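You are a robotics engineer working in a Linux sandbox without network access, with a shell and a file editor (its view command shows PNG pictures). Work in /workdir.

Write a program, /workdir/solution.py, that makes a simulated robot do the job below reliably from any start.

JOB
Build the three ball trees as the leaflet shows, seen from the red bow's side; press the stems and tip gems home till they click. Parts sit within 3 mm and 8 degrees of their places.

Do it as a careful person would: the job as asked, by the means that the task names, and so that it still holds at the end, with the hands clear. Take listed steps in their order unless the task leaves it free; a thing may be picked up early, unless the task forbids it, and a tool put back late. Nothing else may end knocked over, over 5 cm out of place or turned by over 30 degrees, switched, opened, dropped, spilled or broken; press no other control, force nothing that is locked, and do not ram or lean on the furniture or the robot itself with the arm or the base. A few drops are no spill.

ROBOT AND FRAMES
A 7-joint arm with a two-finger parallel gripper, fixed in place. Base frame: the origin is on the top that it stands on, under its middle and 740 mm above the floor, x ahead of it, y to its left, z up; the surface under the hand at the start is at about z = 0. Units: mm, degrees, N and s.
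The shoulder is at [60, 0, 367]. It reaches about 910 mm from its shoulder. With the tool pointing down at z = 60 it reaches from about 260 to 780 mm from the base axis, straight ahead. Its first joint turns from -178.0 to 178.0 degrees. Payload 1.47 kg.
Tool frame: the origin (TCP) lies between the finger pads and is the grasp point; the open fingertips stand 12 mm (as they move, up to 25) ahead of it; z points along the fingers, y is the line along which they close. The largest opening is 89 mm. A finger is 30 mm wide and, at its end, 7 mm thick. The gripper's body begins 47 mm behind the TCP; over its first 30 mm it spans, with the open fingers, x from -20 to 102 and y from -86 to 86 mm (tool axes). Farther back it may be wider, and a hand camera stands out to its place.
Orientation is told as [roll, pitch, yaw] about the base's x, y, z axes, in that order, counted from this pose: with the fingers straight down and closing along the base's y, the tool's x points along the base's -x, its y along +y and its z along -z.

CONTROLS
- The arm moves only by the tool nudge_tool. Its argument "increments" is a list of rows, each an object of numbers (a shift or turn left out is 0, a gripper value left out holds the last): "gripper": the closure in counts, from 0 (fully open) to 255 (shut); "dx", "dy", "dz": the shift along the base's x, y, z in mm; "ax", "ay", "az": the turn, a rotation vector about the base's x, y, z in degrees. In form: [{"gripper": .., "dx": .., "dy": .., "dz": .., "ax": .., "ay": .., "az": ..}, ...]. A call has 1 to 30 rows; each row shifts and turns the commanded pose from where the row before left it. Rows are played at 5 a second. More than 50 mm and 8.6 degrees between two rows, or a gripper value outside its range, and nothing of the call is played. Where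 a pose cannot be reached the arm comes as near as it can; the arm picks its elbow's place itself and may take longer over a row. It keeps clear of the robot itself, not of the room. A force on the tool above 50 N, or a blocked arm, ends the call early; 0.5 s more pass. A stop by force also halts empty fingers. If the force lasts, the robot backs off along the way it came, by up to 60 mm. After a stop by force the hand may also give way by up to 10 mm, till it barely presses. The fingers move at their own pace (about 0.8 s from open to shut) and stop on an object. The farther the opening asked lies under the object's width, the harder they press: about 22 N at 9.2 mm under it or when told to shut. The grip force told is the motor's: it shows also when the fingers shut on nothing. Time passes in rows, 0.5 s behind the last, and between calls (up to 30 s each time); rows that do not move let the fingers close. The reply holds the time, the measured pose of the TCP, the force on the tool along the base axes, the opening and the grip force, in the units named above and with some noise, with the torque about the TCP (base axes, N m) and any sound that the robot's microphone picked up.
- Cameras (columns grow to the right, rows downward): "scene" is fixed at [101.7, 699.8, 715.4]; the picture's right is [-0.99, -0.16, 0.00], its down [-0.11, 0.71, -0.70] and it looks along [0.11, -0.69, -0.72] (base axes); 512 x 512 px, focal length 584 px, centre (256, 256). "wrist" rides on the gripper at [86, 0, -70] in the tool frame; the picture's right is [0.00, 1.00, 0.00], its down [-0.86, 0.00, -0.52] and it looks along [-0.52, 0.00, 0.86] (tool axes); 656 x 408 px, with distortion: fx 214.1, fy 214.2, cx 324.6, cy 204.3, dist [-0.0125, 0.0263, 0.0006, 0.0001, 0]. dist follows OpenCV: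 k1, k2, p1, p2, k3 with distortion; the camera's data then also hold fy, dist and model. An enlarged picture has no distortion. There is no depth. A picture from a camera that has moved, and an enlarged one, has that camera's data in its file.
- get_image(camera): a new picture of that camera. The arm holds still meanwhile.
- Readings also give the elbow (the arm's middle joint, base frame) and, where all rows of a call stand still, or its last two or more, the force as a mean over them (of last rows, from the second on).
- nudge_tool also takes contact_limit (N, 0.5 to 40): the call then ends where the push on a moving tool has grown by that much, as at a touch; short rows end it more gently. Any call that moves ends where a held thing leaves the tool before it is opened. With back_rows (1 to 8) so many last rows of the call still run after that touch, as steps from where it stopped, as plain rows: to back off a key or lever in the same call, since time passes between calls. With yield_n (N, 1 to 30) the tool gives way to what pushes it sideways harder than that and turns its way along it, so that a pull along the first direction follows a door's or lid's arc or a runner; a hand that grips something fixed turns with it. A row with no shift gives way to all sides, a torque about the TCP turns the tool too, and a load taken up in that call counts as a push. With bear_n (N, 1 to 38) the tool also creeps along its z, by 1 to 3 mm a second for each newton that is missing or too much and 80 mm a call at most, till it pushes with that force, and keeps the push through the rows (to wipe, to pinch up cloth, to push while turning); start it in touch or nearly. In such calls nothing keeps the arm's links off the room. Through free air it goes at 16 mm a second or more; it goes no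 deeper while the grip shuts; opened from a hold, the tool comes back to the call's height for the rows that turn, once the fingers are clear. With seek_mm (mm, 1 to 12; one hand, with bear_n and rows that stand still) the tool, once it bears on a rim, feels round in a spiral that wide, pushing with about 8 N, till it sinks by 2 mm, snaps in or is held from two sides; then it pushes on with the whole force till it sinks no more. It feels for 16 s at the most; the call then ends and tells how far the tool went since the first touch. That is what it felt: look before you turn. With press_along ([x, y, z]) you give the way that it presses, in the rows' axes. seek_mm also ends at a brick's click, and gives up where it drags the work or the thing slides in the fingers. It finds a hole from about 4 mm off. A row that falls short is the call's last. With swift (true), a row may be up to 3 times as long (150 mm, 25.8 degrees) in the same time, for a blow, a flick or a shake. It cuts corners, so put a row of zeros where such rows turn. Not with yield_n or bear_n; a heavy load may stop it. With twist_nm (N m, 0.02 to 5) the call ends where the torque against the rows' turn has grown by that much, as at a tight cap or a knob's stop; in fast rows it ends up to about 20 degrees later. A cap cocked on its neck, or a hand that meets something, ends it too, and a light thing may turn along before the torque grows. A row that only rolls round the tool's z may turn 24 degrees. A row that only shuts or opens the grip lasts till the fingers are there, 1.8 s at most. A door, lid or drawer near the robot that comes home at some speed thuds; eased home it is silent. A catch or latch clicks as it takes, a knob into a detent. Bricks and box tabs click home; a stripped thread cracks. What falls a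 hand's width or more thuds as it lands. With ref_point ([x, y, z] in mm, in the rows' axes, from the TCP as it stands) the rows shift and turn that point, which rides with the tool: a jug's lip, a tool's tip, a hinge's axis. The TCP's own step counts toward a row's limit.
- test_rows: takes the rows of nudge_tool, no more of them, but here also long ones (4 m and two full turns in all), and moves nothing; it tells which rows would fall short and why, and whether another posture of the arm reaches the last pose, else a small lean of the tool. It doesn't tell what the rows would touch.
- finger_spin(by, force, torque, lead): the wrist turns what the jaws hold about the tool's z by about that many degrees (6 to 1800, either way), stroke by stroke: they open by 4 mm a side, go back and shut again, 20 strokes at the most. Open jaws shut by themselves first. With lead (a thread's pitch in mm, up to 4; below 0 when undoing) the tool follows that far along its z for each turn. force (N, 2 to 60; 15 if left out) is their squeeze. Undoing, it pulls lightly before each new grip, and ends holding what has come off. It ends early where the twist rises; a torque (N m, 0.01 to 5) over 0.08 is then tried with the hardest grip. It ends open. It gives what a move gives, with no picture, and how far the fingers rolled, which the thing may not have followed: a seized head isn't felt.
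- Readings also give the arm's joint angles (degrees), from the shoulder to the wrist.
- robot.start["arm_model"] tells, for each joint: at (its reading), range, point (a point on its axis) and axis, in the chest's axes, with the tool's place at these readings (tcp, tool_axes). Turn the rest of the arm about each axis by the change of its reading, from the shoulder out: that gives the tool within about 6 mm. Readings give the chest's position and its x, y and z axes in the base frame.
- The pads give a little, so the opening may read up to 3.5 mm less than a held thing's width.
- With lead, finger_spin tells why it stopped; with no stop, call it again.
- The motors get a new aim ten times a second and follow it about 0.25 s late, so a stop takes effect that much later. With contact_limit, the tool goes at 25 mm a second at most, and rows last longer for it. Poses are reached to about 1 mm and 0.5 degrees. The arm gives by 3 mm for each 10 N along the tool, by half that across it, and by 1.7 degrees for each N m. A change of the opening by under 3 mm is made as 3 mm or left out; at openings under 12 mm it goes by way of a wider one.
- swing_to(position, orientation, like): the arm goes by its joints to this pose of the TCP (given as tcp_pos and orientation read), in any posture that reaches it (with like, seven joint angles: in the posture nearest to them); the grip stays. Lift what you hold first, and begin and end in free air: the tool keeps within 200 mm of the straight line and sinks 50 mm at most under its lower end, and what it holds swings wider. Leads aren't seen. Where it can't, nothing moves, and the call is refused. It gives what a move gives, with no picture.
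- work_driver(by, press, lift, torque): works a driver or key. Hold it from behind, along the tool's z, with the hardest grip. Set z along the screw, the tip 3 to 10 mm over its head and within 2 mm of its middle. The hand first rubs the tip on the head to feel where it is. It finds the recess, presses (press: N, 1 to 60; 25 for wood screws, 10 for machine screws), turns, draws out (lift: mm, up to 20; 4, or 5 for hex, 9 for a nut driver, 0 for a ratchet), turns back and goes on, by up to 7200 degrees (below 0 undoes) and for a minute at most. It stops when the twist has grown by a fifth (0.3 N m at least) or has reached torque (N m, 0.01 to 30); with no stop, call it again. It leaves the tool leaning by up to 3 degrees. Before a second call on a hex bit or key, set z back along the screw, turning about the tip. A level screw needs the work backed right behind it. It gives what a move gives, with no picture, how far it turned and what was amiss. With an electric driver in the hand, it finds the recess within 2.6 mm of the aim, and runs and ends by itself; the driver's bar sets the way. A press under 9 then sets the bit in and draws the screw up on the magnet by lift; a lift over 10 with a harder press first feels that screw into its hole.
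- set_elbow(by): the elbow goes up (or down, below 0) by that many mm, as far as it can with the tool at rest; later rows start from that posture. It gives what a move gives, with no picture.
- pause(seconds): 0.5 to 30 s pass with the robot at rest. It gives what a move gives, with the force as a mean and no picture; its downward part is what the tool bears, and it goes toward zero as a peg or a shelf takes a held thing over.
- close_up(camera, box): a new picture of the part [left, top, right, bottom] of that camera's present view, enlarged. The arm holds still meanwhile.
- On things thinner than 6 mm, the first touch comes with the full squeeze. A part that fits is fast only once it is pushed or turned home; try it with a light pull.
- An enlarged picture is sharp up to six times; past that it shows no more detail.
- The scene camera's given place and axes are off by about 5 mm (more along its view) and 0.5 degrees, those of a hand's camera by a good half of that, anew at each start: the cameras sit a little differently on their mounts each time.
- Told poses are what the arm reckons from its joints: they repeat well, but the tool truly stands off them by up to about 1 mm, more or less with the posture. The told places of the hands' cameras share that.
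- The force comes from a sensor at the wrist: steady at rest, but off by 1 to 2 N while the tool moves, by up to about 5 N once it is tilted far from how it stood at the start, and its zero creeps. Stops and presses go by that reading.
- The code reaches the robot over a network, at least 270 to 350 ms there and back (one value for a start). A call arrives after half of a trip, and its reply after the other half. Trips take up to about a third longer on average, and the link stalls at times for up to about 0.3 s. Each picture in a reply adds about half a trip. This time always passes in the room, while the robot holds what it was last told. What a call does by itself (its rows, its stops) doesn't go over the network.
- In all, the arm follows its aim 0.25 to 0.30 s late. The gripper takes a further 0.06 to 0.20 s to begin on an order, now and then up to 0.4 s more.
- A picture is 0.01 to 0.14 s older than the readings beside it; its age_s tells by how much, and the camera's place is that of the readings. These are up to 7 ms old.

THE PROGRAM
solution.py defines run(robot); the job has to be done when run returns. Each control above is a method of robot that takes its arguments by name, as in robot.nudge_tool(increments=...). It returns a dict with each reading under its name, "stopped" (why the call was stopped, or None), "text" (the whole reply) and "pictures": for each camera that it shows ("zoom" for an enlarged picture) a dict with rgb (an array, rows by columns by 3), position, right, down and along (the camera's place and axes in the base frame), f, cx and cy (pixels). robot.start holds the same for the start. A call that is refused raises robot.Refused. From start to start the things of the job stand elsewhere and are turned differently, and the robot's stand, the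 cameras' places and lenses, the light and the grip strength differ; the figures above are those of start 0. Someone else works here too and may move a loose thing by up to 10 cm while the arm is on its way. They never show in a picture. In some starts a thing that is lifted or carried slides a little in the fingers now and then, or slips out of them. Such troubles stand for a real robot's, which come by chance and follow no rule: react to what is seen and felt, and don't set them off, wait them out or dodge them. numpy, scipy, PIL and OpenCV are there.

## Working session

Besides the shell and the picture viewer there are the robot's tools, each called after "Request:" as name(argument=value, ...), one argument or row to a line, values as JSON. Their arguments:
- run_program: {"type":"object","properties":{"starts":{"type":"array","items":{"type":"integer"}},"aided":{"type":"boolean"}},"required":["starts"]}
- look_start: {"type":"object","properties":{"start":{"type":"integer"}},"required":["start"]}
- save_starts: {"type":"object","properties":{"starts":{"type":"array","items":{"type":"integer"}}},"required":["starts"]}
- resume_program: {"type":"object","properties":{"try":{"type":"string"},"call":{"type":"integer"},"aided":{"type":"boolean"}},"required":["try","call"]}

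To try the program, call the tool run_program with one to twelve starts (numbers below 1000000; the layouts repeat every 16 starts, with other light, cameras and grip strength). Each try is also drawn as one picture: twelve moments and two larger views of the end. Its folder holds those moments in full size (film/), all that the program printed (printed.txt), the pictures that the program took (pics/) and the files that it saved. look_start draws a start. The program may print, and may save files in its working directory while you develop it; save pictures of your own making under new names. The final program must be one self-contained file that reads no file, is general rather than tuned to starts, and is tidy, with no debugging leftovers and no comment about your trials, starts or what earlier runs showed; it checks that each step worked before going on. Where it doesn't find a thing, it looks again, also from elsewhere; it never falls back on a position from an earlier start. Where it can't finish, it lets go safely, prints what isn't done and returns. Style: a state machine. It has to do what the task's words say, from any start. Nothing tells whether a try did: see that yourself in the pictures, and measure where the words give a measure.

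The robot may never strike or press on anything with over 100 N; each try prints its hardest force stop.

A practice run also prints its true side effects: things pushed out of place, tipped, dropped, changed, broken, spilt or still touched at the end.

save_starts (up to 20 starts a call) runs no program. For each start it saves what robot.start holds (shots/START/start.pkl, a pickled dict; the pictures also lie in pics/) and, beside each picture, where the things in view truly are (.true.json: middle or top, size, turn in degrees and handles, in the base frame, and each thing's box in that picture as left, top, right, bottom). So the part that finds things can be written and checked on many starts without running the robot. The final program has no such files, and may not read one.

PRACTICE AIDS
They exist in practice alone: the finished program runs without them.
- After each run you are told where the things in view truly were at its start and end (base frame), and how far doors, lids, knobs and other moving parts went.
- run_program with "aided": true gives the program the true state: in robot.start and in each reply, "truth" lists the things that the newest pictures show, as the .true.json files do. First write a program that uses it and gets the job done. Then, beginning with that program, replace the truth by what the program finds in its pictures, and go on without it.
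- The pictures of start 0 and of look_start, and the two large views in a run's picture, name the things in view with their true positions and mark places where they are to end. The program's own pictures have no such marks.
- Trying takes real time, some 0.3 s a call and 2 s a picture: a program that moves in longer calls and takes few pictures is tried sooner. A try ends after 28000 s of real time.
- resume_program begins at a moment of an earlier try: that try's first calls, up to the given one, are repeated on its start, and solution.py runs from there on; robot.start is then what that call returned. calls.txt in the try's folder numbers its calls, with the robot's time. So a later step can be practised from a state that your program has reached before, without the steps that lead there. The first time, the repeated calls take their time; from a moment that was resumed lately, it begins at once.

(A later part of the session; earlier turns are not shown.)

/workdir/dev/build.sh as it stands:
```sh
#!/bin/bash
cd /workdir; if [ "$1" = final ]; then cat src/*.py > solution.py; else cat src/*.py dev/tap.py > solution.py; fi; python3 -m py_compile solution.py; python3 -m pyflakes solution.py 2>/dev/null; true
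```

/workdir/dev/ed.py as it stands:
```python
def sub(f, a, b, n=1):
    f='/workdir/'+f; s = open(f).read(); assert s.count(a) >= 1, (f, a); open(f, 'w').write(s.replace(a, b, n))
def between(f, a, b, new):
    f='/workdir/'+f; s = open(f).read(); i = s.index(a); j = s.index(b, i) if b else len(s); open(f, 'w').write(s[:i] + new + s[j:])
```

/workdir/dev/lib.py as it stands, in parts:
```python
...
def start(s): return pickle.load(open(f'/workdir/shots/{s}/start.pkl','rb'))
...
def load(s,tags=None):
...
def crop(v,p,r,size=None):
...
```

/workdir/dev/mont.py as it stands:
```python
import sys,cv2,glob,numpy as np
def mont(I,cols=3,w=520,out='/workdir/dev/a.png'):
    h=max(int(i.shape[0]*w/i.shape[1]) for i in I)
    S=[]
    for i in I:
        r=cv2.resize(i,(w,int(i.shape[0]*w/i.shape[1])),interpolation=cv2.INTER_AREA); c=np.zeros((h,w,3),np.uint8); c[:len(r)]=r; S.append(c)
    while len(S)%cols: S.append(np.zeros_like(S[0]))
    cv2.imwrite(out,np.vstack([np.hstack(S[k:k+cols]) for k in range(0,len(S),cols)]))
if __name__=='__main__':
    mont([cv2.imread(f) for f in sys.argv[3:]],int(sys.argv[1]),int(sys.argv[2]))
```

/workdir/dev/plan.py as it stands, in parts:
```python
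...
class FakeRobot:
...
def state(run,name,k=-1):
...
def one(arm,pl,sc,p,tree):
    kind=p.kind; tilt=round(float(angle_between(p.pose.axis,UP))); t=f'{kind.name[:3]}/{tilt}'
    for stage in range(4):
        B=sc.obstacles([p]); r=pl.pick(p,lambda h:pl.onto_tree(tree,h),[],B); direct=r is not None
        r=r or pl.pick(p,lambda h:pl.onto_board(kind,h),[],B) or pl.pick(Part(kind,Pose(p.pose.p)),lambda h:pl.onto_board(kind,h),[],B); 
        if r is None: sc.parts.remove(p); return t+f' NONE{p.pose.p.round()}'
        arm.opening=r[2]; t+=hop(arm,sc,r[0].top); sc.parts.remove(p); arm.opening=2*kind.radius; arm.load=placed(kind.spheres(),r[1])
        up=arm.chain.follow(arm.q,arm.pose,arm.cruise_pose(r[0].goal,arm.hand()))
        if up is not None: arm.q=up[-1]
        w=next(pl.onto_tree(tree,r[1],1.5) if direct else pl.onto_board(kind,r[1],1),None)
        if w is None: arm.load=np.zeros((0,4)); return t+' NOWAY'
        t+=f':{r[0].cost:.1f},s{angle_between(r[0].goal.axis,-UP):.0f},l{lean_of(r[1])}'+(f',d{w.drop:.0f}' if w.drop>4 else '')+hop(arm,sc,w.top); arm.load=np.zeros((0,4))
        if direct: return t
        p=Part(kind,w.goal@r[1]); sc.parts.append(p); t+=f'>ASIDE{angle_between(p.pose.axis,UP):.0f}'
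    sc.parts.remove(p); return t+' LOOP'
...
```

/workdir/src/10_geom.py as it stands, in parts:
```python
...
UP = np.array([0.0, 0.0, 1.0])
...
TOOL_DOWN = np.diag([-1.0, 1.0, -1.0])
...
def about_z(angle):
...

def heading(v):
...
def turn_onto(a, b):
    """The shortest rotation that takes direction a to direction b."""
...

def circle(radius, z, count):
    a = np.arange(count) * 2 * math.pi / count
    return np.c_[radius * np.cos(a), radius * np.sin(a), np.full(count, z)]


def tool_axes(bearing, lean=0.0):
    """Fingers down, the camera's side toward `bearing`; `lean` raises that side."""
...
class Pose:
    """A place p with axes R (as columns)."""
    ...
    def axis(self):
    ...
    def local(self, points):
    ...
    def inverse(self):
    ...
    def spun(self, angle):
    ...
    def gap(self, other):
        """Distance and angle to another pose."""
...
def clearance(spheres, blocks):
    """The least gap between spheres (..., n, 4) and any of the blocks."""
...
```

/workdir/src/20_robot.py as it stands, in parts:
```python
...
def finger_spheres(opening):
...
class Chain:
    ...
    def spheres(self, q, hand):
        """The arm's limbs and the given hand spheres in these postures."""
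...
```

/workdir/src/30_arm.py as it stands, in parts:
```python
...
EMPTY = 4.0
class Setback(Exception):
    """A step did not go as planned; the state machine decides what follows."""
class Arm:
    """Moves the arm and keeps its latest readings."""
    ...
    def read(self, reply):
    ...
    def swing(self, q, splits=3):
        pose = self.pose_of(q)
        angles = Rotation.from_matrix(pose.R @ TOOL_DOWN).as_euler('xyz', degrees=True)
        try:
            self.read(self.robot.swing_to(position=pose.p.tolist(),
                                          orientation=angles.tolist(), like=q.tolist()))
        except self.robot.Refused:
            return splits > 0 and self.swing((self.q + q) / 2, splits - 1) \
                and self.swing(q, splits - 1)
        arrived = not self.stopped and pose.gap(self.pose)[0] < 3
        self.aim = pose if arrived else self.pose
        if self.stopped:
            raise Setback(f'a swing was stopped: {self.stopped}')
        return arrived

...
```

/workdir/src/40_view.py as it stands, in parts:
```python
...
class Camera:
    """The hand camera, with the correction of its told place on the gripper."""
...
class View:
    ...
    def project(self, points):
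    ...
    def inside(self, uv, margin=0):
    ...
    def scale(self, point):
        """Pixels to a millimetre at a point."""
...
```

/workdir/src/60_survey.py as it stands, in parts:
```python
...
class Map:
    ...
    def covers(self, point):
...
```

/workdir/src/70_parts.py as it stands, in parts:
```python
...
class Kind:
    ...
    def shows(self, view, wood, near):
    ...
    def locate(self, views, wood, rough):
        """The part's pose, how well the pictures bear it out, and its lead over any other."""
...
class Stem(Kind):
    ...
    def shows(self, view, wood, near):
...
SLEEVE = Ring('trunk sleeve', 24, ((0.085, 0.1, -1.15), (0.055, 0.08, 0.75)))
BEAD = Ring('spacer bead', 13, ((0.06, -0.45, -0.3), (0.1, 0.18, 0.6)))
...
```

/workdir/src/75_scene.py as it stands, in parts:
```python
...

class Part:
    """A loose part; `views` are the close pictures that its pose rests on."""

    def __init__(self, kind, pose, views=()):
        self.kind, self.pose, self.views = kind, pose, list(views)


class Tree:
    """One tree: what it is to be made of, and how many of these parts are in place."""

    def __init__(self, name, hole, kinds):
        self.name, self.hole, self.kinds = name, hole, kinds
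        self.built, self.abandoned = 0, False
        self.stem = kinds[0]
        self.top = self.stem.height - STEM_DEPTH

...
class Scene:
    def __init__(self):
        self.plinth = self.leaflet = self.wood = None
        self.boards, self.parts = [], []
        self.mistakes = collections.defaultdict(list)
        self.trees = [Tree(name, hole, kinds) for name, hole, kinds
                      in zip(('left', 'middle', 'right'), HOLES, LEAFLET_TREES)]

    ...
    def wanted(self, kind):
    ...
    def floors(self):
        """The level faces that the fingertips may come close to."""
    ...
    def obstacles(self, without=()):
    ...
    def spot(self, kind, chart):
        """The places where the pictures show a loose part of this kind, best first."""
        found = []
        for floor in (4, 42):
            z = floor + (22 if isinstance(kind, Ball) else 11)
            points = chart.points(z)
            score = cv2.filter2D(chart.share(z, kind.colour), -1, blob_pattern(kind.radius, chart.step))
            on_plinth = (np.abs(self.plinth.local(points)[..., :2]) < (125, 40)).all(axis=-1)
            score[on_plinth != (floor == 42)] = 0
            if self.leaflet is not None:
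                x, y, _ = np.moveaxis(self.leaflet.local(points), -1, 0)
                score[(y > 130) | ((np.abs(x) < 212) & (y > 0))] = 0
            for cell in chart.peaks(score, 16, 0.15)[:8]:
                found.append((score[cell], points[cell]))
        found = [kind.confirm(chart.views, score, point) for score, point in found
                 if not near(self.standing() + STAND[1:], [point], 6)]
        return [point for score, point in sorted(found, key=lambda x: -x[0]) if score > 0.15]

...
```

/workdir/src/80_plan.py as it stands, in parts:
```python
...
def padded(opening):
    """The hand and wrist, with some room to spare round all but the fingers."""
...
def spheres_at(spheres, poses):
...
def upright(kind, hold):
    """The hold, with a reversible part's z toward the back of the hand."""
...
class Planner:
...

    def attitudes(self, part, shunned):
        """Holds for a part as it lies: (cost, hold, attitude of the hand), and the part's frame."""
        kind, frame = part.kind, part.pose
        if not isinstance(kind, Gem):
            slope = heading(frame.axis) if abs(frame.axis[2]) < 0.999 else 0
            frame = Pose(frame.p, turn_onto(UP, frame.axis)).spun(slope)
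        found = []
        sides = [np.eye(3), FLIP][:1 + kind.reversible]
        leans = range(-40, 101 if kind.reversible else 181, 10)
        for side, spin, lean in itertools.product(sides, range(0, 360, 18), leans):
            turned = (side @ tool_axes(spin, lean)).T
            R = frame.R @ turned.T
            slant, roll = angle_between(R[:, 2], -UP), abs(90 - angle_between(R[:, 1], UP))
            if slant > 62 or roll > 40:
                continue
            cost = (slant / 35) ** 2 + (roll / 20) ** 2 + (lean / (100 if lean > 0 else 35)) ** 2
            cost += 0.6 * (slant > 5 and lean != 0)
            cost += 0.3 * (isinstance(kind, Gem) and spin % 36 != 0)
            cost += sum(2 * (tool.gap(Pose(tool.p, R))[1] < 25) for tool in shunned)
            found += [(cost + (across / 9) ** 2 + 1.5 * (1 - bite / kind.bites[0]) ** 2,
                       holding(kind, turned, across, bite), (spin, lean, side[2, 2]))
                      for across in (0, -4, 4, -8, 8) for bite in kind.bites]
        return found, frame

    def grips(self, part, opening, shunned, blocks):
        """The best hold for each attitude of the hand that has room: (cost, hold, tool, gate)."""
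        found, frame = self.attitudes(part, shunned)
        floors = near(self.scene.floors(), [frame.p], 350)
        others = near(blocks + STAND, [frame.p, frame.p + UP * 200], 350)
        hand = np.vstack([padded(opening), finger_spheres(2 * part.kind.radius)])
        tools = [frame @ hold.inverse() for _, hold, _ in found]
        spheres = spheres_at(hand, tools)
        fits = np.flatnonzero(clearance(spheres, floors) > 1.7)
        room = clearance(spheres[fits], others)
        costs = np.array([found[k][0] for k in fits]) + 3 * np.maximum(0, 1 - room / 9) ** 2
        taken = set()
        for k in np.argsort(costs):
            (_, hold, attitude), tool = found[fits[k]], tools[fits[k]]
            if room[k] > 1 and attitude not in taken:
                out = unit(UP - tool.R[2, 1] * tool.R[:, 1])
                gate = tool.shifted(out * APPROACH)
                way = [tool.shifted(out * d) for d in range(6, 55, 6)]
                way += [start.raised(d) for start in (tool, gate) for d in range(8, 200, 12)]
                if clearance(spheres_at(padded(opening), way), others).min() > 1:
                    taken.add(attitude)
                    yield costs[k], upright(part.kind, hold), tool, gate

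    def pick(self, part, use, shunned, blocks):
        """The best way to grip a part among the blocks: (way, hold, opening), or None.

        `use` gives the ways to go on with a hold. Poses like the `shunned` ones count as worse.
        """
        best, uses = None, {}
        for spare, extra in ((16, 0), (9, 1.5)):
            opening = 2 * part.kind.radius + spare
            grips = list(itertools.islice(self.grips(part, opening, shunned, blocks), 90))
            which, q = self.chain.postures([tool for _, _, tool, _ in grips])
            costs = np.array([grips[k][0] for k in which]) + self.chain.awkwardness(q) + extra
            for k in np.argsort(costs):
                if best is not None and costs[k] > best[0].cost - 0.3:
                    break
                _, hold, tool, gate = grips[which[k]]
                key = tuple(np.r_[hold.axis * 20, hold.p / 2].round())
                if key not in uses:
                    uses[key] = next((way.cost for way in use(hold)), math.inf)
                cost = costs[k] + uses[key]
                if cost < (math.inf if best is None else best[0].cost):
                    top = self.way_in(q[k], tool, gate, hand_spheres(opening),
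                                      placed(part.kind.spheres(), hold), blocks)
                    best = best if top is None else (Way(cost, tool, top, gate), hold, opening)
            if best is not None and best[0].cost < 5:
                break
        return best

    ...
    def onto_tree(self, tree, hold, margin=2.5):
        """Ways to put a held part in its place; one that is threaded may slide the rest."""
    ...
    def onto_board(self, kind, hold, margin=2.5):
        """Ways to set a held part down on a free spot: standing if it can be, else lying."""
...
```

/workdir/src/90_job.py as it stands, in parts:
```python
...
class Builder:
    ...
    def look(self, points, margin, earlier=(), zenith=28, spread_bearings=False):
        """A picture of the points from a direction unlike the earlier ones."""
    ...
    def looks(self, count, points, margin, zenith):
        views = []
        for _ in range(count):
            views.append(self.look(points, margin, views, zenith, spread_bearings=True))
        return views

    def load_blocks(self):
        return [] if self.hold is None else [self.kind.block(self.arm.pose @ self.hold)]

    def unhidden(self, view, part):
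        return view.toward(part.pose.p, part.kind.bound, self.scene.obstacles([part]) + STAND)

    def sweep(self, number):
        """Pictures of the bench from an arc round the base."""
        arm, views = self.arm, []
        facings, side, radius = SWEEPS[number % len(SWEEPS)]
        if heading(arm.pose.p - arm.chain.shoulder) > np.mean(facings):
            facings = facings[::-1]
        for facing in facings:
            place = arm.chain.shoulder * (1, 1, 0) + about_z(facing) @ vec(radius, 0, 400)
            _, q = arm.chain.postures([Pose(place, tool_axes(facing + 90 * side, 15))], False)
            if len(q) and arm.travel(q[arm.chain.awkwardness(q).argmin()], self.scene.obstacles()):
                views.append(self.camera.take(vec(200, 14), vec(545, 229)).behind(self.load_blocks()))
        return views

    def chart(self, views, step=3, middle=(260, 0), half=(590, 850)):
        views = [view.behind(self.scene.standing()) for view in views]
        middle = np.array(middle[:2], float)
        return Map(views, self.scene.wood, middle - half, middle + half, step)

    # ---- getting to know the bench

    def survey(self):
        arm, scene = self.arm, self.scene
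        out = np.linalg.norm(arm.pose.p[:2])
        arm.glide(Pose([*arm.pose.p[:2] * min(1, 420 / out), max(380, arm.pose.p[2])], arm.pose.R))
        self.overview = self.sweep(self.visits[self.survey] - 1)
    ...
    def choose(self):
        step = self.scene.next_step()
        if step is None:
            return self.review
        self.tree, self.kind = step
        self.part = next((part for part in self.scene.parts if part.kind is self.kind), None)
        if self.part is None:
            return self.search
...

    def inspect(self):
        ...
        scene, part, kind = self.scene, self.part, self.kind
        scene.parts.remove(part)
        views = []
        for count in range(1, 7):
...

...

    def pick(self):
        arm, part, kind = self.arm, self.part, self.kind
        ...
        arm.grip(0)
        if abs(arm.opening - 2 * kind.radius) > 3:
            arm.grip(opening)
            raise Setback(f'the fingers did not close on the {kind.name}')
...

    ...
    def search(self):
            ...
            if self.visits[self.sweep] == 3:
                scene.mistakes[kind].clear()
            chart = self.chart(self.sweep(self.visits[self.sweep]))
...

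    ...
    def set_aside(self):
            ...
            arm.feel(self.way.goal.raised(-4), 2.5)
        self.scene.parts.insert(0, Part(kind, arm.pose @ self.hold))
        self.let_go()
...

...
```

View /workdir/dev/a.png

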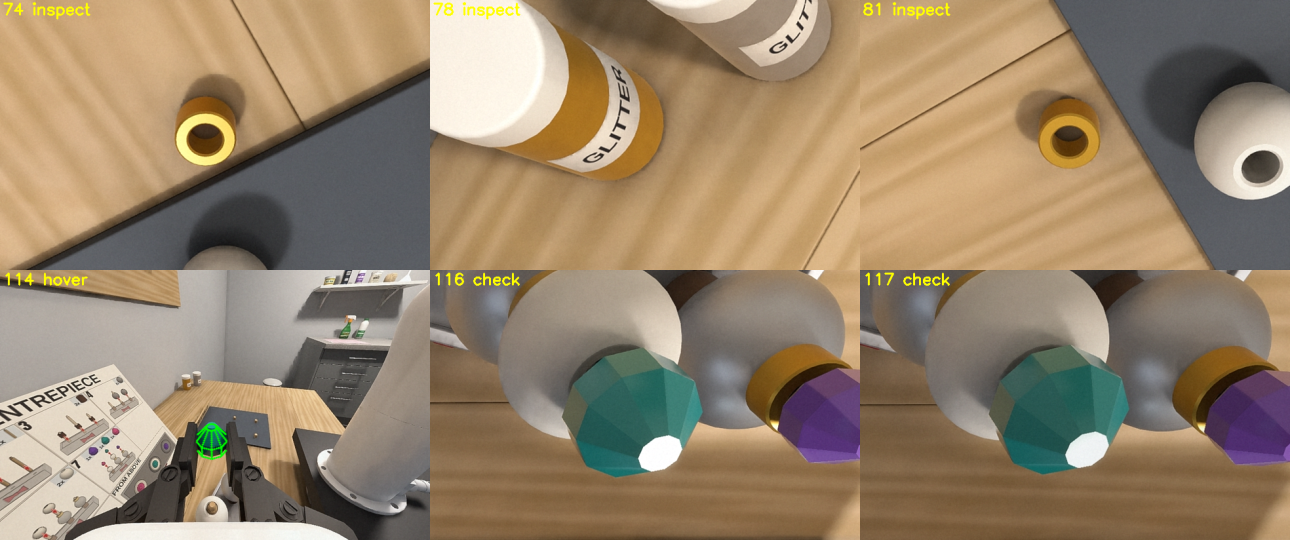

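```bash
cd /workdir && sed -n 400,412p runs/016_start2/full.txt; cat > /tmp/e.py <<'EOF'
import sys; sys.path.insert(0,'/workdir/dev')
from ed import *
sub('src/10_geom.py','''def circle(radius''','''def roll_pitch_yaw(R):
    yaw = heading(R[:, 0])
    rest = about_z(-yaw) @ R
    return [heading((rest[1, 1], -rest[1, 2])), heading((rest[0, 0], -rest[2, 0])), yaw]


def circle(radius''')
sub('src/30_arm.py','''        angles = Rotation.from_matrix(pose.R @ TOOL_DOWN).as_euler('xyz', degrees=True)
        try:
            self.read(self.robot.swing_to(position=pose.p.tolist(),
                                          orientation=angles.tolist(), like=q.tolist()))
''','''        try:
            self.read(self.robot.swing_to(position=pose.p.tolist(), like=q.tolist(),
                                          orientation=roll_pitch_yaw(pose.R @ TOOL_DOWN)))
''')
between('src/75_scene.py','class Part:','class Tree:','''class Part:
    """A loose part; `views` are the close pictures that its pose rests on."""

    def __init__(self, kind, pose, views=(), likelihood=1.0):
        self.kind, self.pose, self.views, self.likelihood = kind, pose, list(views), likelihood


''')
between('src/75_scene.py','        return [point for score, point in sorted(found',None,'''        return sorted((Part(kind, Pose(point), likelihood=score) for score, point in found
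                       if score > 0.15), key=self.rank)

    def doubts(self, part):
        """How often a part was looked for in vain, or could not be gripped, where it is listed."""
        return sum(np.linalg.norm(part.pose.p - place) < 16 for place in self.letdowns[part.kind])

    def rank(self, part):
        return -part.likelihood * 0.4 ** self.doubts(part)

    def best(self, kind):
        """The loose part of this kind that is most worth a try, or None."""
        parts = [part for part in self.parts if part.kind is kind and self.doubts(part) < 2]
        return min(parts, key=self.rank, default=None)

    def take_stock(self, kind, chart):
        """Lists the loose parts of one kind in the chart's area anew."""
        self.parts = [part for part in self.parts
                      if part.kind is not kind or not chart.covers(part.pose.p)]
        self.parts += [part for part in self.spot(kind, chart) if all(
            part.pose.gap(other.pose)[0] > 16 for other in self.parts)][:self.wanted(kind) + 1]
''')
sub('src/75_scene.py','self.mistakes = coll','self.letdowns = coll')
sub('src/75_scene.py','"""The places where the pictures show a loose part of this kind, best first."""','"""The loose parts of this kind that the pictures show, best first."""')
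sub('src/90_job.py','''next((part for part in self.scene.parts if part.kind is self.kind), None)''','self.scene.best(self.kind)')
between('src/90_job.py','        scene.parts.remove(part)\n        views = []','    def pick(self):','''        views = []
        for count in range(1, 7):
            view = self.look(part.pose.p, kind.bound + 20, views, 28 if count < 3 else 45)
            views.append(self.unhidden(view, part))
            showing = [view for view in views if kind.shows(view, scene.wood, part.pose.p)]
            if count > 1 and not showing:
                break
            if count > 1:
                pose, support, lead = kind.locate(views[-3:], scene.wood, part.pose)
                if support > 0.56 and (lead > 0.05 or count > 4):
                    part.pose, part.views = pose, views[-3:]
                    return self.prepare
        scene.parts.remove(part)
        scene.letdowns[kind].append(part.pose.p)
        self.last_seen = part.pose.p
        raise Setback(f'no {kind.name} is to be made out where one was seen')

    def prepare(self):
        """Plans a grip that serves to put the part on, or else to set it down better."""
        scene, planner, part = self.scene, self.planner, self.part
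        neighbours = [other for other in scene.parts if not isinstance(other.kind, Stem)]
        uses = {self.carry: lambda hold: planner.onto_tree(self.tree, hold),
                self.set_aside: lambda hold: planner.onto_board(self.kind, hold)}
        for brushed, (anyhow, self.after_pick) in itertools.product(
                ([], neighbours),
                ((False, self.carry), (False, self.set_aside), (True, self.set_aside))):
            self.plan = planner.pick(part, anyhow, uses[self.after_pick], self.tried_grips,
                                     scene.obstacles([part, *brushed]))
            if self.plan is not None:
                return self.pick
        scene.letdowns[part.kind].append(part.pose.p)
        part.views = []
        raise Setback(f'there is no way to grip the {self.kind.name}')

''')
sub('src/90_job.py','scene.mistakes[kind].clear()','scene.letdowns[kind].clear()')
sub('src/90_job.py','self.scene.parts.insert(0, Part(kind, arm.pose @ self.hold))','self.scene.parts.append(Part(kind, arm.pose @ self.hold))')
sub('src/90_job.py','''        if abs(arm.opening - 2 * kind.radius) > 3:
''','''        square = abs(arm.opening - 2 * kind.radius) < 3
        if arm.opening < EMPTY or not (square or self.after_pick == self.set_aside):
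''')
between('src/80_plan.py','    def attitudes(','        found = []','''    def attitudes(self, part, anyhow, shunned):
        """Holds for a part as it lies: (cost, hold, attitude of the hand), and the part's frame.

        The fingers close across the part's axis; to grip it `anyhow`, it is taken for upright.
        """
        kind, frame = part.kind, part.pose
        slope = heading(frame.axis) if abs(frame.axis[2]) < 0.999 else 0
        aslant = anyhow * (1 - frame.axis[2] ** 2)
        if anyhow or not isinstance(kind, Gem):
            frame = Pose(frame.p, turn_onto(UP, UP if anyhow else frame.axis)).spun(slope)
''')
sub('src/80_plan.py','''            cost += sum(2 *''','''            cost += 8 * aslant * math.sin(math.radians(2 * spin)) ** 2
            cost += sum(2 *''')
sub('src/80_plan.py','def grips(self, part, opening,','def grips(self, part, anyhow, opening,')
sub('src/80_plan.py','self.attitudes(part, shunned)','self.attitudes(part, anyhow, shunned)')
sub('src/80_plan.py','def pick(self, part, use,','def pick(self, part, anyhow, use,')
sub('src/80_plan.py','self.grips(part, opening,','self.grips(part, anyhow, opening,')
sub('dev/plan.py','r=pl.pick(p,lambda h:pl.onto_tree','r=pl.pick(p,False,lambda h:pl.onto_tree')
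sub('dev/plan.py','pl.pick(p,lambda h:pl.onto_board(kind,h),[],B) or pl.pick(Part(kind,Pose(p.pose.p)),lambda','pl.pick(p,False,lambda h:pl.onto_board(kind,h),[],B) or pl.pick(p,True,lambda')
EOF
python3 /tmp/e.py; cd dev; cat > /tmp/t.py <<'EOF'
import sys; sys.path.insert(0,'/workdir/dev')
from plan import *
for _ in range(200):
    R=Rotation.random().as_matrix() if _>20 else tool_axes(_*17,90)@TOOL_DOWN
    assert np.allclose(Rotation.from_euler('xyz',roll_pitch_yaw(R),degrees=True).as_matrix(),R)
d,sc,arm,pl=state('016_start0','prepare',5)
p=[p for p in sc.parts if p.kind is SLEEVE][0]; print(p.pose.p,p.pose.axis)
r=pl.pick(p,True,lambda h:pl.onto_board(SLEEVE,h),[],sc.obstacles([p])); print(r[0].cost,r[0].goal.R[:,1],r[1].p)
D=pickle.load(open('scenes.pkl','rb')); sc=scene(D[15]); arm=Arm(FakeRobot(start(15))); pl=Planner(arm,Camera(arm),sc)
for p in sc.parts:
    if p.kind is BEAD:
        print(p.pose.p,p.pose.axis,[(b.local(p.pose.p),p.pose.axis@b.R) for b,_ in sc.boards])
        for a in (False,True):
            for o in (40,33): print(a,o,len(list(pl.grips(p,a,o,[],sc.obstacles([p])))))
EOF
python3 /tmp/t.py
```

```text
    low ['push_home'] None [0.  0.5 4.1] False 5
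    low ['push_home'] None [-0.2  0.8  6.3] False 5
    low ['push_home'] None [-1.2  0.4  8.6] False 5
    low ['push_home'] None [-1.5  0.  12.5] False 5
    low ['push_home'] None [-1.9  0.  13.7] False 6
    low ['push_home'] None [0.  0.8 4.3] False 6
    [117 check]
  fit bears [-0.58 -0.41  0.86] 0.86
    [118 check]
  fit bears [ 0.6  -0.33  0.91] 0.73
    [119 check]
  fit bears [-0.25 -0.47  0.6 ] 0.86
    [120 check]
[179.48 157.87  12.56] [-0.07  1.    0.01]
2.3442430799655027 [ 0.07 -1.    0.  ] [ 0.   0.  20.3]
[  56.97 -275.96   14.83] [-0.    0.01  1.  ] [(array([ 24.17, -78.83,  14.84]), array([-0., -0.,  1.])), (array([745.41, -85.99,  14.88]), array([-0., -0.,  1.]))]
False 40 64
False 33 64
True 40 64
True 33 64
[ 286.66 -324.78   12.67] [0.44 0.43 0.79] [(array([-105.72,  116.79,   12.67]), array([-0.61,  0.  ,  0.79])), (array([618.27, 111.42,  12.71]), array([-0.61,  0.01,  0.79]))]
False 40 0
False 33 0
True 40 0
True 33 0
[ 154. -718.   15.] [0. 0. 1.] [(array([264.25, 304.8 ,  15.  ]), array([-0.,  0.,  1.])), (array([990.82, 294.26,  15.06]), array([-0.,  0.,  1.]))]
False 40 0
False 33 0
True 40 0
True 33 0
```

```bash
cd /workdir/dev; cat > /tmp/t.py <<'EOF'
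import sys; sys.path.insert(0,'/workdir/dev')
from plan import *
D=pickle.load(open('scenes.pkl','rb')); sc=scene(D[15]); arm=Arm(FakeRobot(start(15))); pl=Planner(arm,Camera(arm),sc)
p=[p for p in sc.parts if p.kind is BEAD][1]
print(sc.table, sc.leaflet.local(p.pose.p), [(q.kind.name,(q.pose.p-p.pose.p).round()) for q in sc.parts if q.pose.gap(p.pose)[0]<120])
for a in (False,True):
  found,frame=pl.attitudes(p,a,[])
  for o in (33,):
    hand=np.vstack([padded(o),finger_spheres(24)]); S=spheres_at(hand,[frame@h.inverse() for _,h,_ in found])
    fl=clearance(S,sc.floors()); B=sc.obstacles([p]); R=np.array([clearance(S,[b]) for b in B]); ro=R.min(0)
    m=np.minimum(fl-1.7,ro-1)
    for k in np.argsort(-m)[:6]: print(a,found[k][2],found[k][1].p,round(fl[k],1),round(ro[k],1),R[:,k].argmin())
EOF
python3 /tmp/t.py; python3 - <<'EOF'
import sys; sys.path.insert(0,'/workdir/dev')
from lib import *
cam,V=load(15); P=np.array([286.7,-324.8,12.7])
ims=[crop(v,P,45,400) for v in V if v.inside(v.project(P),30) and v.scale(P)>3][:3]; mont(ims,3,400)
EOF
```

```text
0.6029234935988868 [320.64 -51.97  12.69] [('spacer bead', array([0., 0., 0.])), ('white ball', array([-63.,  48.,  14.]))]
False (216, -30, np.float64(1.0)) [ 8.    0.   22.77] 1.5 3.9 2
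False (36, 30, np.float64(1.0)) [-8.    0.   22.77] 1.5 3.9 2
False (216, -40, np.float64(1.0)) [ 8.    0.   22.77] 1.3 4.0 2
False (36, 40, np.float64(1.0)) [-8.    0.   22.77] 1.3 4.0 2
False (198, -30, np.float64(1.0)) [ 8.    0.   22.77] 0.6 0.6 2
False (18, 30, np.float64(1.0)) [-8.    0.   22.77] 0.6 0.6 2
True (18, -10, np.float64(1.0)) [-8.    0.   22.77] 1.6 1.5 2
True (198, 10, np.float64(1.0)) [ 8.    0.   22.77] 1.6 1.5 2
True (18, 0, np.float64(1.0)) [-8.    0.   22.77] 1.5 1.8 2
True (198, 0, np.float64(1.0)) [ 8.    0.   22.77] 1.5 1.8 2
True (216, 0, np.float64(1.0)) [ 4.    0.   22.77] 1.5 2.9 2
True (36, 0, np.float64(1.0)) [-4.    0.   22.77] 1.5 2.9 2
```

View /workdir/dev/a.png

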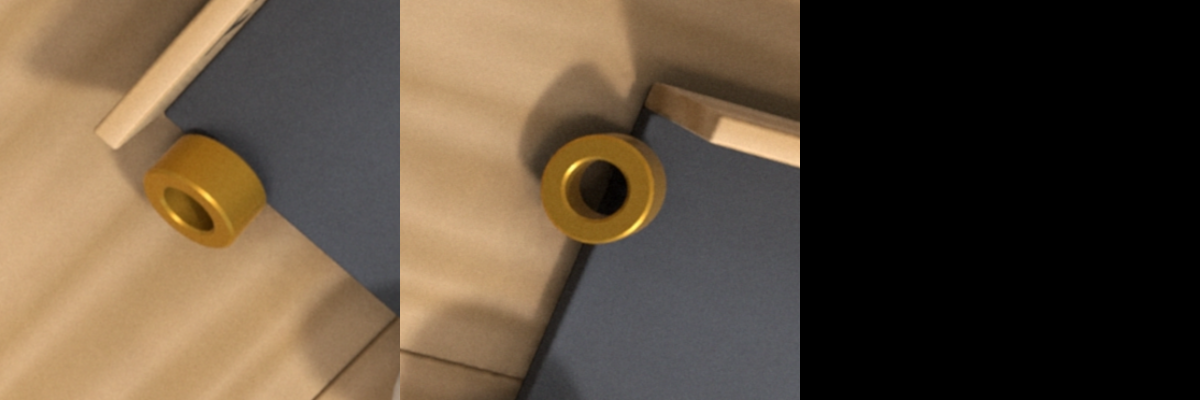

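```bash
cd /workdir && cat > /tmp/e.py <<'EOF'
import sys; sys.path.insert(0,'/workdir/dev')
from ed import *
sub('src/80_plan.py','''        fits = np.flatnonzero(clearance(spheres, floors) > 1.7)
        room = clearance(spheres[fits], others)
        costs = np.array([found[k][0] for k in fits]) + 3 * np.maximum(0, 1 - room / 9) ** 2
''','''        over_floor = clearance(spheres, floors)
        fits = np.flatnonzero(over_floor > 0.8)
        room = clearance(spheres[fits], others)
        costs = (np.array([found[k][0] for k in fits]) + 3 * np.maximum(0, 1 - room / 9) ** 2
                 + 5 * np.maximum(0, 1.8 - over_floor[fits]))
''')
EOF
python3 /tmp/e.py; cd dev; python3 plan.py 15 6 | cut -c1-600; cd ..; dev/build.sh
```

```text
15 28 sho/0:0.1,s0,l0 med/0:0.1,s0,l0+ tal/0:0.2,s0,l0 tru/0:0.6,s0,l0 tru/0:3.1,s0,l0,d63 tru/89:2.5,s9,l80,d9+ sil/0+:2.3,s20,l-20,d36 sil/0:0.1,s0,l0 spa/0:1.4,s0,l0 spa/38:3.6,s0,l0>ASIDE0:0.2,s0,l0 whi/0:0.2,s0,l0 pin/0:0.1,s0,l0 pur/0:0.2,s0,l0 tea/0+:0.2,s0,l0
6 39 sho/0:0.0,s0,l0 med/0:0.9,s10,l-10 tal/0:0.1,s0,l0 tru/0:0.3,s0,l0 tru/0:3.3,s0,l0,d66 tru/0:1.5,s10,l-10,d24 sil/0:1.3,s0,l0,d33 sil/0:1.7,s20,l-20 spa/0:0.1,s0,l0 spa/0:1.1,s0,l0 whi/0:0.3,s0,l0 whi/0+:0.2,s0,l0 pin/0:0.0,s0,l0 pur/0:1.4,s0,l0 tea/128:9.0,s15,l130++>ASIDE90:1.7,s0,l90+
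```

Request:
run_program(
  starts=[4,5,6,15],
)

```text
start 4: the program ran to its end; ended at 854 s after 461 calls; force stops 0; side effects: none; picture: runs/017_start4/film.png
truly, at the start (base frame, mm): tree plinth middle [292.0, 93.0, 23.0], turned -59.0 degrees; trunk sleeve middle [202.0, 465.0, 20.0], turned -90.0 degrees; drilled white ball middle [186.0, -446.0, 19.0], turned -15.0 degrees; trunk sleeve middle [391.0, 342.0, 20.0], turned 146.0 degrees; drilled silver ball middle [302.0, -282.0, 32.0], turned 1.0 degrees; spacer bead middle [360.0, -225.0, 15.0], turned 123.0 degrees; drilled white ball middle [353.0, -491.0, 21.0], turned 56.0 degrees; trunk sleeve middle [417.0, 430.0, 20.0], turned -136.0 degrees; drilled silver ball middle [264.0, -358.0, 32.0], turned -109.0 degrees; spacer bead middle [304.0, -175.0, 12.0], turned -72.0 degrees; short stem middle [233.0, 385.0, 53.0], turned -90.0 degrees; tip gem middle [92.0, 512.0, 13.0], turned 68.0 degrees; tall stem middle [318.0, 385.0, 84.0], turned -90.0 degrees; tip gem middle [263.0, 444.0, 21.0], turned 177.0 degrees; medium stem middle [403.0, 385.0, 65.0], turned -90.0 degrees; tip gem middle [359.0, 431.0, 21.0], turned -23.0 degrees
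truly, at the end (base frame, mm): tree plinth middle [292.0, 93.0, 23.0], turned -59.0 degrees; trunk sleeve middle [252.0, 164.0, 54.0], turned -116.0 degrees; drilled white ball middle [294.0, 95.0, 146.0], turned 72.0 degrees; trunk sleeve middle [337.0, 25.0, 54.0], turned 55.0 degrees; drilled silver ball middle [295.0, 94.0, 90.0], turned 72.0 degrees; spacer bead middle [294.0, 95.0, 121.0], turned 174.0 degrees; drilled white ball middle [252.0, 164.0, 85.0], turned -161.0 degrees; trunk sleeve middle [295.0, 94.0, 54.0], turned 87.0 degrees; drilled silver ball middle [337.0, 24.0, 90.0], turned -56.0 degrees; spacer bead middle [337.0, 25.0, 121.0], turned 14.0 degrees; tip gem middle [252.0, 165.0, 117.0], turned 28.0 degrees; tip gem middle [295.0, 95.0, 179.0], turned 140.0 degrees; tip gem middle [337.0, 25.0, 142.0], turned -126.0 degrees; leaflet middle [574.0, 92.0, 133.0], turned -93.0 degrees; stem board middle [317.0, 440.0, 18.0], turned -90.0 degrees
 [4, 6, 5] real 447 cpu 67

start 5: the program ran to its end; ended at 857 s after 458 calls; force stops 0; side effects: none; picture: runs/017_start5/film.png
truly, at the start (base frame, mm): tree plinth middle [285.0, 140.0, 23.0], turned 59.0 degrees; trunk sleeve middle [155.0, 434.0, 12.0], turned 104.0 degrees; drilled white ball middle [281.0, -139.0, 27.0], turned 24.0 degrees; trunk sleeve middle [288.0, 493.0, 20.0], turned 104.0 degrees; spacer bead middle [408.0, -122.0, 11.0], turned 47.0 degrees; trunk sleeve middle [362.0, 498.0, 20.0], turned 36.0 degrees; drilled silver ball middle [309.0, -251.0, 32.0], turned -92.0 degrees; spacer bead middle [376.0, -226.0, 15.0], turned -149.0 degrees; short stem middle [233.0, 435.0, 53.0], turned -90.0 degrees; tip gem middle [191.0,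 582.0, 21.0], turned 76.0 degrees; tall stem middle [318.0, 435.0, 84.0], turned -90.0 degrees; tip gem middle [232.0, 398.0, 21.0], turned 1.0 degrees; medium stem middle [403.0, 435.0, 65.0], turned -90.0 degrees; tip gem middle [269.0, 570.0, 21.0], turned 19.0 degrees; leaflet middle [543.0, 149.0, 133.0], turned -81.0 degrees; stem board middle [318.0, 490.0, 18.0], turned -90.0 degrees
truly, at the end (base frame, mm): tree plinth middle [285.0, 141.0, 23.0], turned 59.0 degrees; trunk sleeve middle [324.0, 213.0, 54.0], turned -79.0 degrees; drilled white ball middle [282.0, 141.0, 146.0], turned 90.0 degrees; trunk sleeve middle [240.0, 72.0, 54.0], turned -57.0 degrees; drilled silver ball middle [324.0, 213.0, 90.0], turned -95.0 degrees; spacer bead middle [324.0, 213.0, 121.0], turned 101.0 degrees; drilled white ball middle [240.0, 72.0, 85.0], turned -155.0 degrees; trunk sleeve middle [282.0, 142.0, 54.0], turned -49.0 degrees; drilled silver ball middle [282.0, 142.0, 90.0], turned -6.0 degrees; spacer bead middle [282.0, 142.0, 121.0], turned -83.0 degrees; tip gem middle [241.0, 72.0, 117.0], turned -39.0 degrees; tip gem middle [282.0, 142.0, 179.0], turned 120.0 degrees; tip gem middle [324.0, 213.0, 142.0], turned -22.0 degrees; stem board middle [318.0, 490.0, 18.0], turned -90.0 degrees; leaflet middle [543.0, 149.0, 133.0], turned -81.0 degrees
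 [4, 6, 5] real 452 cpu 62

start 6: the program ran to its end; ended at 925 s after 487 calls; force stops 0; side effects: none; picture: runs/017_start6/film.png
truly, at the start (base frame, mm): tree plinth middle [306.0, 233.0, 23.0], turned -90.0 degrees; trunk sleeve middle [86.0, 495.0, 12.0], turned -39.0 degrees; drilled white ball middle [350.0, -81.0, 27.0], turned 134.0 degrees; trunk sleeve middle [262.0, 449.0, 20.0], turned 77.0 degrees; drilled silver ball middle [242.0, -95.0, 32.0], turned -95.0 degrees; spacer bead middle [352.0, -174.0, 15.0], turned -179.0 degrees; drilled white ball middle [420.0, -259.0, 27.0], turned -29.0 degrees; trunk sleeve middle [318.0, 444.0, 20.0], turned -85.0 degrees; drilled silver ball middle [272.0, -206.0, 32.0], turned -152.0 degrees; spacer bead middle [349.0, -249.0, 15.0], turned 125.0 degrees; short stem middle [233.0, 485.0, 53.0], turned -90.0 degrees; tip gem middle [67.0, 627.0, 13.0], turned -50.0 degrees; tall stem middle [318.0, 485.0, 84.0], turned -90.0 degrees; tip gem middle [300.0, 676.0, 11.0], turned 70.0 degrees; medium stem middle [403.0, 485.0, 65.0], turned -90.0 degrees; tip gem middle [207.0, 655.0, 13.0], turned -142.0 degrees
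truly, at the end (base frame, mm): tree plinth middle [306.0, 233.0, 23.0], turned -90.0 degrees; trunk sleeve middle [310.0, 314.0, 54.0], turned -80.0 degrees; drilled white ball middle [310.0, 315.0, 85.0], turned 164.0 degrees; trunk sleeve middle [309.0, 150.0, 54.0], turned -155.0 degrees; drilled silver ball middle [310.0, 232.0, 90.0], turned -16.0 degrees; spacer bead middle [309.0, 151.0, 121.0], turned 179.0 degrees; drilled white ball middle [310.0, 233.0, 146.0], turned 18.0 degrees; trunk sleeve middle [309.0, 233.0, 54.0], turned -123.0 degrees; drilled silver ball middle [309.0, 150.0, 90.0], turned -103.0 degrees; spacer bead middle [310.0, 233.0, 121.0], turned -151.0 degrees; tip gem middle [310.0, 315.0, 117.0], turned -78.0 degrees; tip gem middle [310.0, 233.0, 180.0], turned 45.0 degrees; tip gem middle [309.0, 151.0, 142.0], turned 158.0 degrees; leaflet middle [539.0, 195.0, 133.0], turned -87.0 degrees; stem board middle [318.0, 540.0, 18.0], turned -90.0 degrees
> set_aside 101
HEARD pop
 [4, 6, 5] real 475 cpu 68

start 15: the program ran to its end; ended at 991 s after 525 calls; force stops 0; side effects: none; picture: runs/017_start15/film.png
truly, at the start (base frame, mm): tree plinth middle [377.0, -80.0, 23.0], turned -104.0 degrees; trunk sleeve middle [532.0, 260.0, 20.0], turned 12.0 degrees; trunk sleeve middle [511.0, 139.0, 12.0], turned -48.0 degrees; drilled silver ball middle [116.0, -215.0, 32.0], turned -136.0 degrees; spacer bead middle [286.0, -323.0, 12.0], turned -57.0 degrees; drilled white ball middle [223.0, -276.0, 27.0], turned -142.0 degrees; trunk sleeve middle [605.0, 211.0, 20.0], turned 153.0 degrees; drilled silver ball middle [94.0, -410.0, 32.0], turned -124.0 degrees; spacer bead middle [56.0, -275.0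, 15.0], turned -10.0 degrees; short stem middle [543.0, 213.0, 53.0], turned -135.0 degrees; tip gem middle [537.0, 352.0, 13.0], turned -77.0 degrees; tall stem middle [603.0, 153.0, 84.0], turned -135.0 degrees; tip gem middle [711.0, 245.0, 21.0], turned 47.0 degrees; medium stem middle [663.0, 93.0, 65.0], turned -135.0 degrees; tip gem middle [630.0, 258.0, 21.0], turned 74.0 degrees; leaflet middle [615.0, -199.0, 133.0], turned -135.0 degrees
truly, at the end (base frame, mm): tree plinth middle [377.0, -80.0, 23.0], turned -104.0 degrees; trunk sleeve middle [380.0, -81.0, 54.0], turned -119.0 degrees; drilled white ball middle [381.0, -81.0, 146.0], turned 82.0 degrees; trunk sleeve middle [360.0, -160.0, 54.0], turned 19.0 degrees; drilled silver ball middle [380.0, -81.0, 90.0], turned -77.0 degrees; spacer bead middle [360.0, -160.0, 121.0], turned -52.0 degrees; drilled white ball middle [400.0, -1.0, 85.0], turned -103.0 degrees; trunk sleeve middle [400.0, -2.0, 54.0], turned 103.0 degrees; drilled silver ball middle [360.0, -160.0, 90.0], turned -76.0 degrees; spacer bead middle [380.0, -81.0, 121.0], turned 86.0 degrees; tip gem middle [401.0, -2.0, 117.0], turned -122.0 degrees; tip gem middle [380.0, -81.0, 179.0], turned 6.0 degrees; tip gem middle [360.0, -160.0, 142.0], turned 29.0 degrees; leaflet middle [615.0, -199.0, 133.0], turned -135.0 degrees; ball board middle [133.0, -318.0, 18.0], turned -136.0 degrees; stem board middle [642.0, 192.0, 18.0], turned -135.0 degrees
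> find_plinth 47
> set_aside 77
> search 89
 [4, 6, 5] real 517 cpu 69
```

```bash
cd /workdir; awk '/--- teal/{p=1} p' runs/017_start6/full.txt | cut -c1-140; tail -32 runs/017_start6/calls.txt | cut -c1-200
```

```text
--- teal gem middle 790
    [98 inspect]
    [99 inspect]
  located [299.86 674.29  11.95] 128.0 0.8 0.17
  plan None
  plan (8.7, array([-1.7 ,  0.  , 20.73]), 130, 'slant', 13, 40)
    [100 pick]
  fit pick [ 0.25  0.06 -0.01] 0.85
> set_aside 101
  way True (5.5, 0.0)
--- teal gem middle 856
    [101 inspect]
    [102 inspect]
  located [ 365.93 -243.54   21.88] 90.0 0.84 0.24
  plan (2.8, array([ 3. ,  0. , 18.8]), 90, 'slant', 10, 40)
    [103 pick]
  fit pick [ 0.21  0.12 -0.  ] 0.82
  way True (0.9, 0.0)
    [104 hover]
  hold [ 0.14 -0.02  2.  ] [ 0.22  0.04 -0.33] 0.64 24.8
  fit hover [ 0.73 -0.79 -0.  ] 0.69
    [105 aim]
  hold [-0.08  0.02 -0.11] [ 0.62  0.01 -0.11] 0.8 24.8
  fit sight [-0.07  0.17 -0.  ] 0.76
  sight True [-0.8   0.58  0.  ]
    low [] -6.2 [-0.4 -0.1  0.1] False 5
    low [] -4.4 [-0.4 -0.1  0. ] False 5
    low ['feel'] 7.1 [-0.4 -0.3  1.6] True 5
    low ['push_home'] 7.3 [-0.5  0.   6.5] False 5
    low ['push_home'] 7.4 [-0.9 -0.1  9.2] False 5
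    low ['push_home'] 7.4 [-1.4 -0.2 12.2] False 5
    low ['push_home'] 7.4 [-2.1 -0.3 17.3] False 5
    low ['push_home'] 7.4 [-0.7  0.5 19.9] False 5
    low ['push_home'] 8.1 [-0.9  0.6 22.6] False 6
HEARD pop
    low ['push_home'] 7.1 [-0.6 -0.1  6.7] False 6
    [106 check]
  fit bears [-0.14 -0.72  1.44] 0.8
    [107 check]
  fit bears [0.01 0.11 0.97] 0.69
    [108 check]
  fit bears [-0.02 -0.73  1.44] 0.77
    [109 check]
  fit bears [0.14 0.35 1.19] 0.77
left tree: done
middle tree: done
right tree: done
453 877.5 s nudge_tool
454 878.9 s nudge_tool
455 880.8 s nudge_tool
456 882.6 s nudge_tool
457 886.5 s swing_to
458 889.2 s swing_to
459 889.4 s close_up
460 893.6 s nudge_tool
461 894.6 s nudge_tool
462 894.9 s close_up
463 896.1 s nudge_tool
464 897.7 s nudge_tool
465 898.8 s nudge_tool
466 901.0 s nudge_tool
467 902.1 s nudge_tool
468 903.1 s nudge_tool
469 904.2 s nudge_tool
470 905.2 s nudge_tool
471 906.3 s nudge_tool
472 907.4 s nudge_tool
473 908.4 s nudge_tool
474 910.3 s nudge_tool
475 911.8 s nudge_tool
476 914.5 s swing_to
477 916.2 s swing_to
478 916.5 s close_up
479 919.0 s swing_to
480 919.3 s close_up
481 921.4 s swing_to
482 921.7 s close_up
483 924.2 s swing_to
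484 924.5 s close_up
```

```bash
cd /workdir && grep -v '^    l' runs/017_start15/full.txt | awk '/\[43 /{p=1} /\[56 /{p=0} p' | cut -c1-140; for r in runs/01[67]_*; do echo $r; grep -h 'fit hover' $r/full.txt | awk '{printf "%s ", $NF}'; echo; grep -h 'fit bears' $r/full.txt | awk '{printf "%s ", $NF}'; echo;  grep -h 'fit sight' $r/full.txt | awk '{printf "%s ", $NF}'; echo " rubs: $(grep -c rub $r/full.txt)"; done
```

```text
    [43 inspect]
    [44 inspect]
  located [512.98 138.2   12.18] 89.0 0.7 0.16
  plan (2.5, array([ 0. ,  0. , 17.8]), 80, 'slant', 9, 40)
    [45 pick]
  fit pick [-0.48  0.32  0.01] 0.85
  way True (1.6, 9.0)
    [46 hover]
  hold [0.72 0.49 0.49] [ 0.01 -1.08  0.06] 0.95 23.6
  fit hover [ 0.35 -0.37 -0.  ] 0.02
> find_plinth 47
    [47 find_plinth]
    [48 find_plinth]
    [49 find_plinth]
  fit find_plinth [-0.01 -0.02  0.  ] 0.78
  plinth [380.94 -82.36  42.38] -104.4 [-0.25  2.62 -0.07]
    [50 find_plinth]
    [51 find_plinth]
  plinth [380.75 -82.04  42.38] -104.5 [-0.25  2.62 -0.07]
  way True (1.3, 15.0)
    [52 hover]
  hold [-0.49  0.12 -0.12] [-0.01 -0.13 -0.08] 0.93 23.6
  fit hover [ 0.37 -0.1   0.  ] 0.08
    [53 aim]
  hold [-0.12 -0.37  0.05] [-0.   -0.13 -0.03] 0.96 23.6
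  fit sight [0.39 1.12 0.  ] 0.66
  sight True [80.82  0.1   0.  ]
    [54 check]
  fit bears [-0.31 -0.72 -0.04] 0.77
--- silver ball middle 418
    [55 inspect]
runs/016_start0
0.89 0.87 0.9 0.81 0.87 0.68 0.9 0.87 0.91 0.88 0.91 0.89 0.89 0.61 0.91 
0.81 0.72 0.71 0.78 0.8 0.8 0.7 0.74 0.74 0.89 0.85 0.86 0.75 0.74 0.76 0.68 0.77 0.77 
0.69 0.78 0.7 0.66 0.7 0.63 0.7 0.67 0.62 0.8 0.73 0.79  rubs: 1
runs/016_start1
0.94 0.94 0.95 0.91 0.47 0.93 0.92 0.94 0.93 0.92 0.93 0.93 0.88 0.94 0.94 
0.68 0.7 0.68 0.79 0.78 0.77 0.66 0.69 0.76 0.87 0.84 0.92 0.66 0.82 0.85 0.65 0.78 0.81 
0.65 0.86 0.71 0.65 0.7 0.65 0.59 0.73 0.58 0.82 0.78 0.76  rubs: 2
runs/016_start2
0.95 0.9 0.95 0.94 0.95 0.91 0.93 0.92 0.96 0.93 0.93 0.94 0.95 0.94 0.45 
0.66 0.67 0.78 0.79 0.78 0.81 0.68 0.71 0.74 0.83 0.91 0.87 0.72 0.79 0.86 0.86 0.73 0.86 0.78 
0.75 0.7 0.74 0.76 0.7 0.71 0.73 0.71 0.69 0.76 0.86 0.74  rubs: 1
runs/017_start15
0.84 0.88 0.89 0.81 0.89 0.02 0.08 0.89 0.86 0.88 0.84 0.51 0.85 0.85 0.82 0.85 0.84 
0.74 0.7 0.63 0.79 0.77 0.77 0.64 0.71 0.74 0.86 0.84 0.88 0.76 0.8 0.83 0.71 0.74 0.81 
0.59 0.68 0.66 0.6 0.65 0.65 0.66 0.7 0.66 0.69 0.78 0.77  rubs: 2
runs/017_start4
0.88 0.85 0.9 0.87 0.88 0.82 0.88 0.88 0.84 0.86 0.84 0.85 0.88 0.84 0.83 0.85 
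0.72 0.7 0.67 0.79 0.8 0.77 0.68 0.68 0.74 0.85 0.85 0.83 0.68 0.73 0.83 0.69 0.84 0.78 
0.51 0.69 0.74 0.69 0.7 0.72 0.72 0.63 0.67 0.73 0.72 0.73  rubs: 2
runs/017_start5
0.93 0.9 0.93 0.95 0.91 0.69 0.9 0.91 0.95 0.89 0.86 0.94 0.92 0.95 0.9 0.93 
0.78 0.65 0.75 0.8 0.79 0.79 0.61 0.66 0.7 0.87 0.83 0.84 0.68 0.71 0.85 0.68 0.83 0.8 
0.76 0.78 0.62 0.74 0.7 0.7 0.66 0.75 0.73 0.89 0.78 0.87  rubs: 4
runs/017_start6
0.94 0.93 0.91 0.92 0.94 0.92 0.92 0.9 0.92 0.94 0.93 0.93 0.94 0.9 0.91 0.69 
0.67 0.63 0.57 0.79 0.78 0.79 0.63 0.63 0.72 0.87 0.85 0.87 0.75 0.73 0.8 0.69 0.77 0.77 
0.71 0.62 0.63 0.65 0.58 0.62 0.7 0.65 0.61 0.74 0.75 0.76  rubs: 4
```

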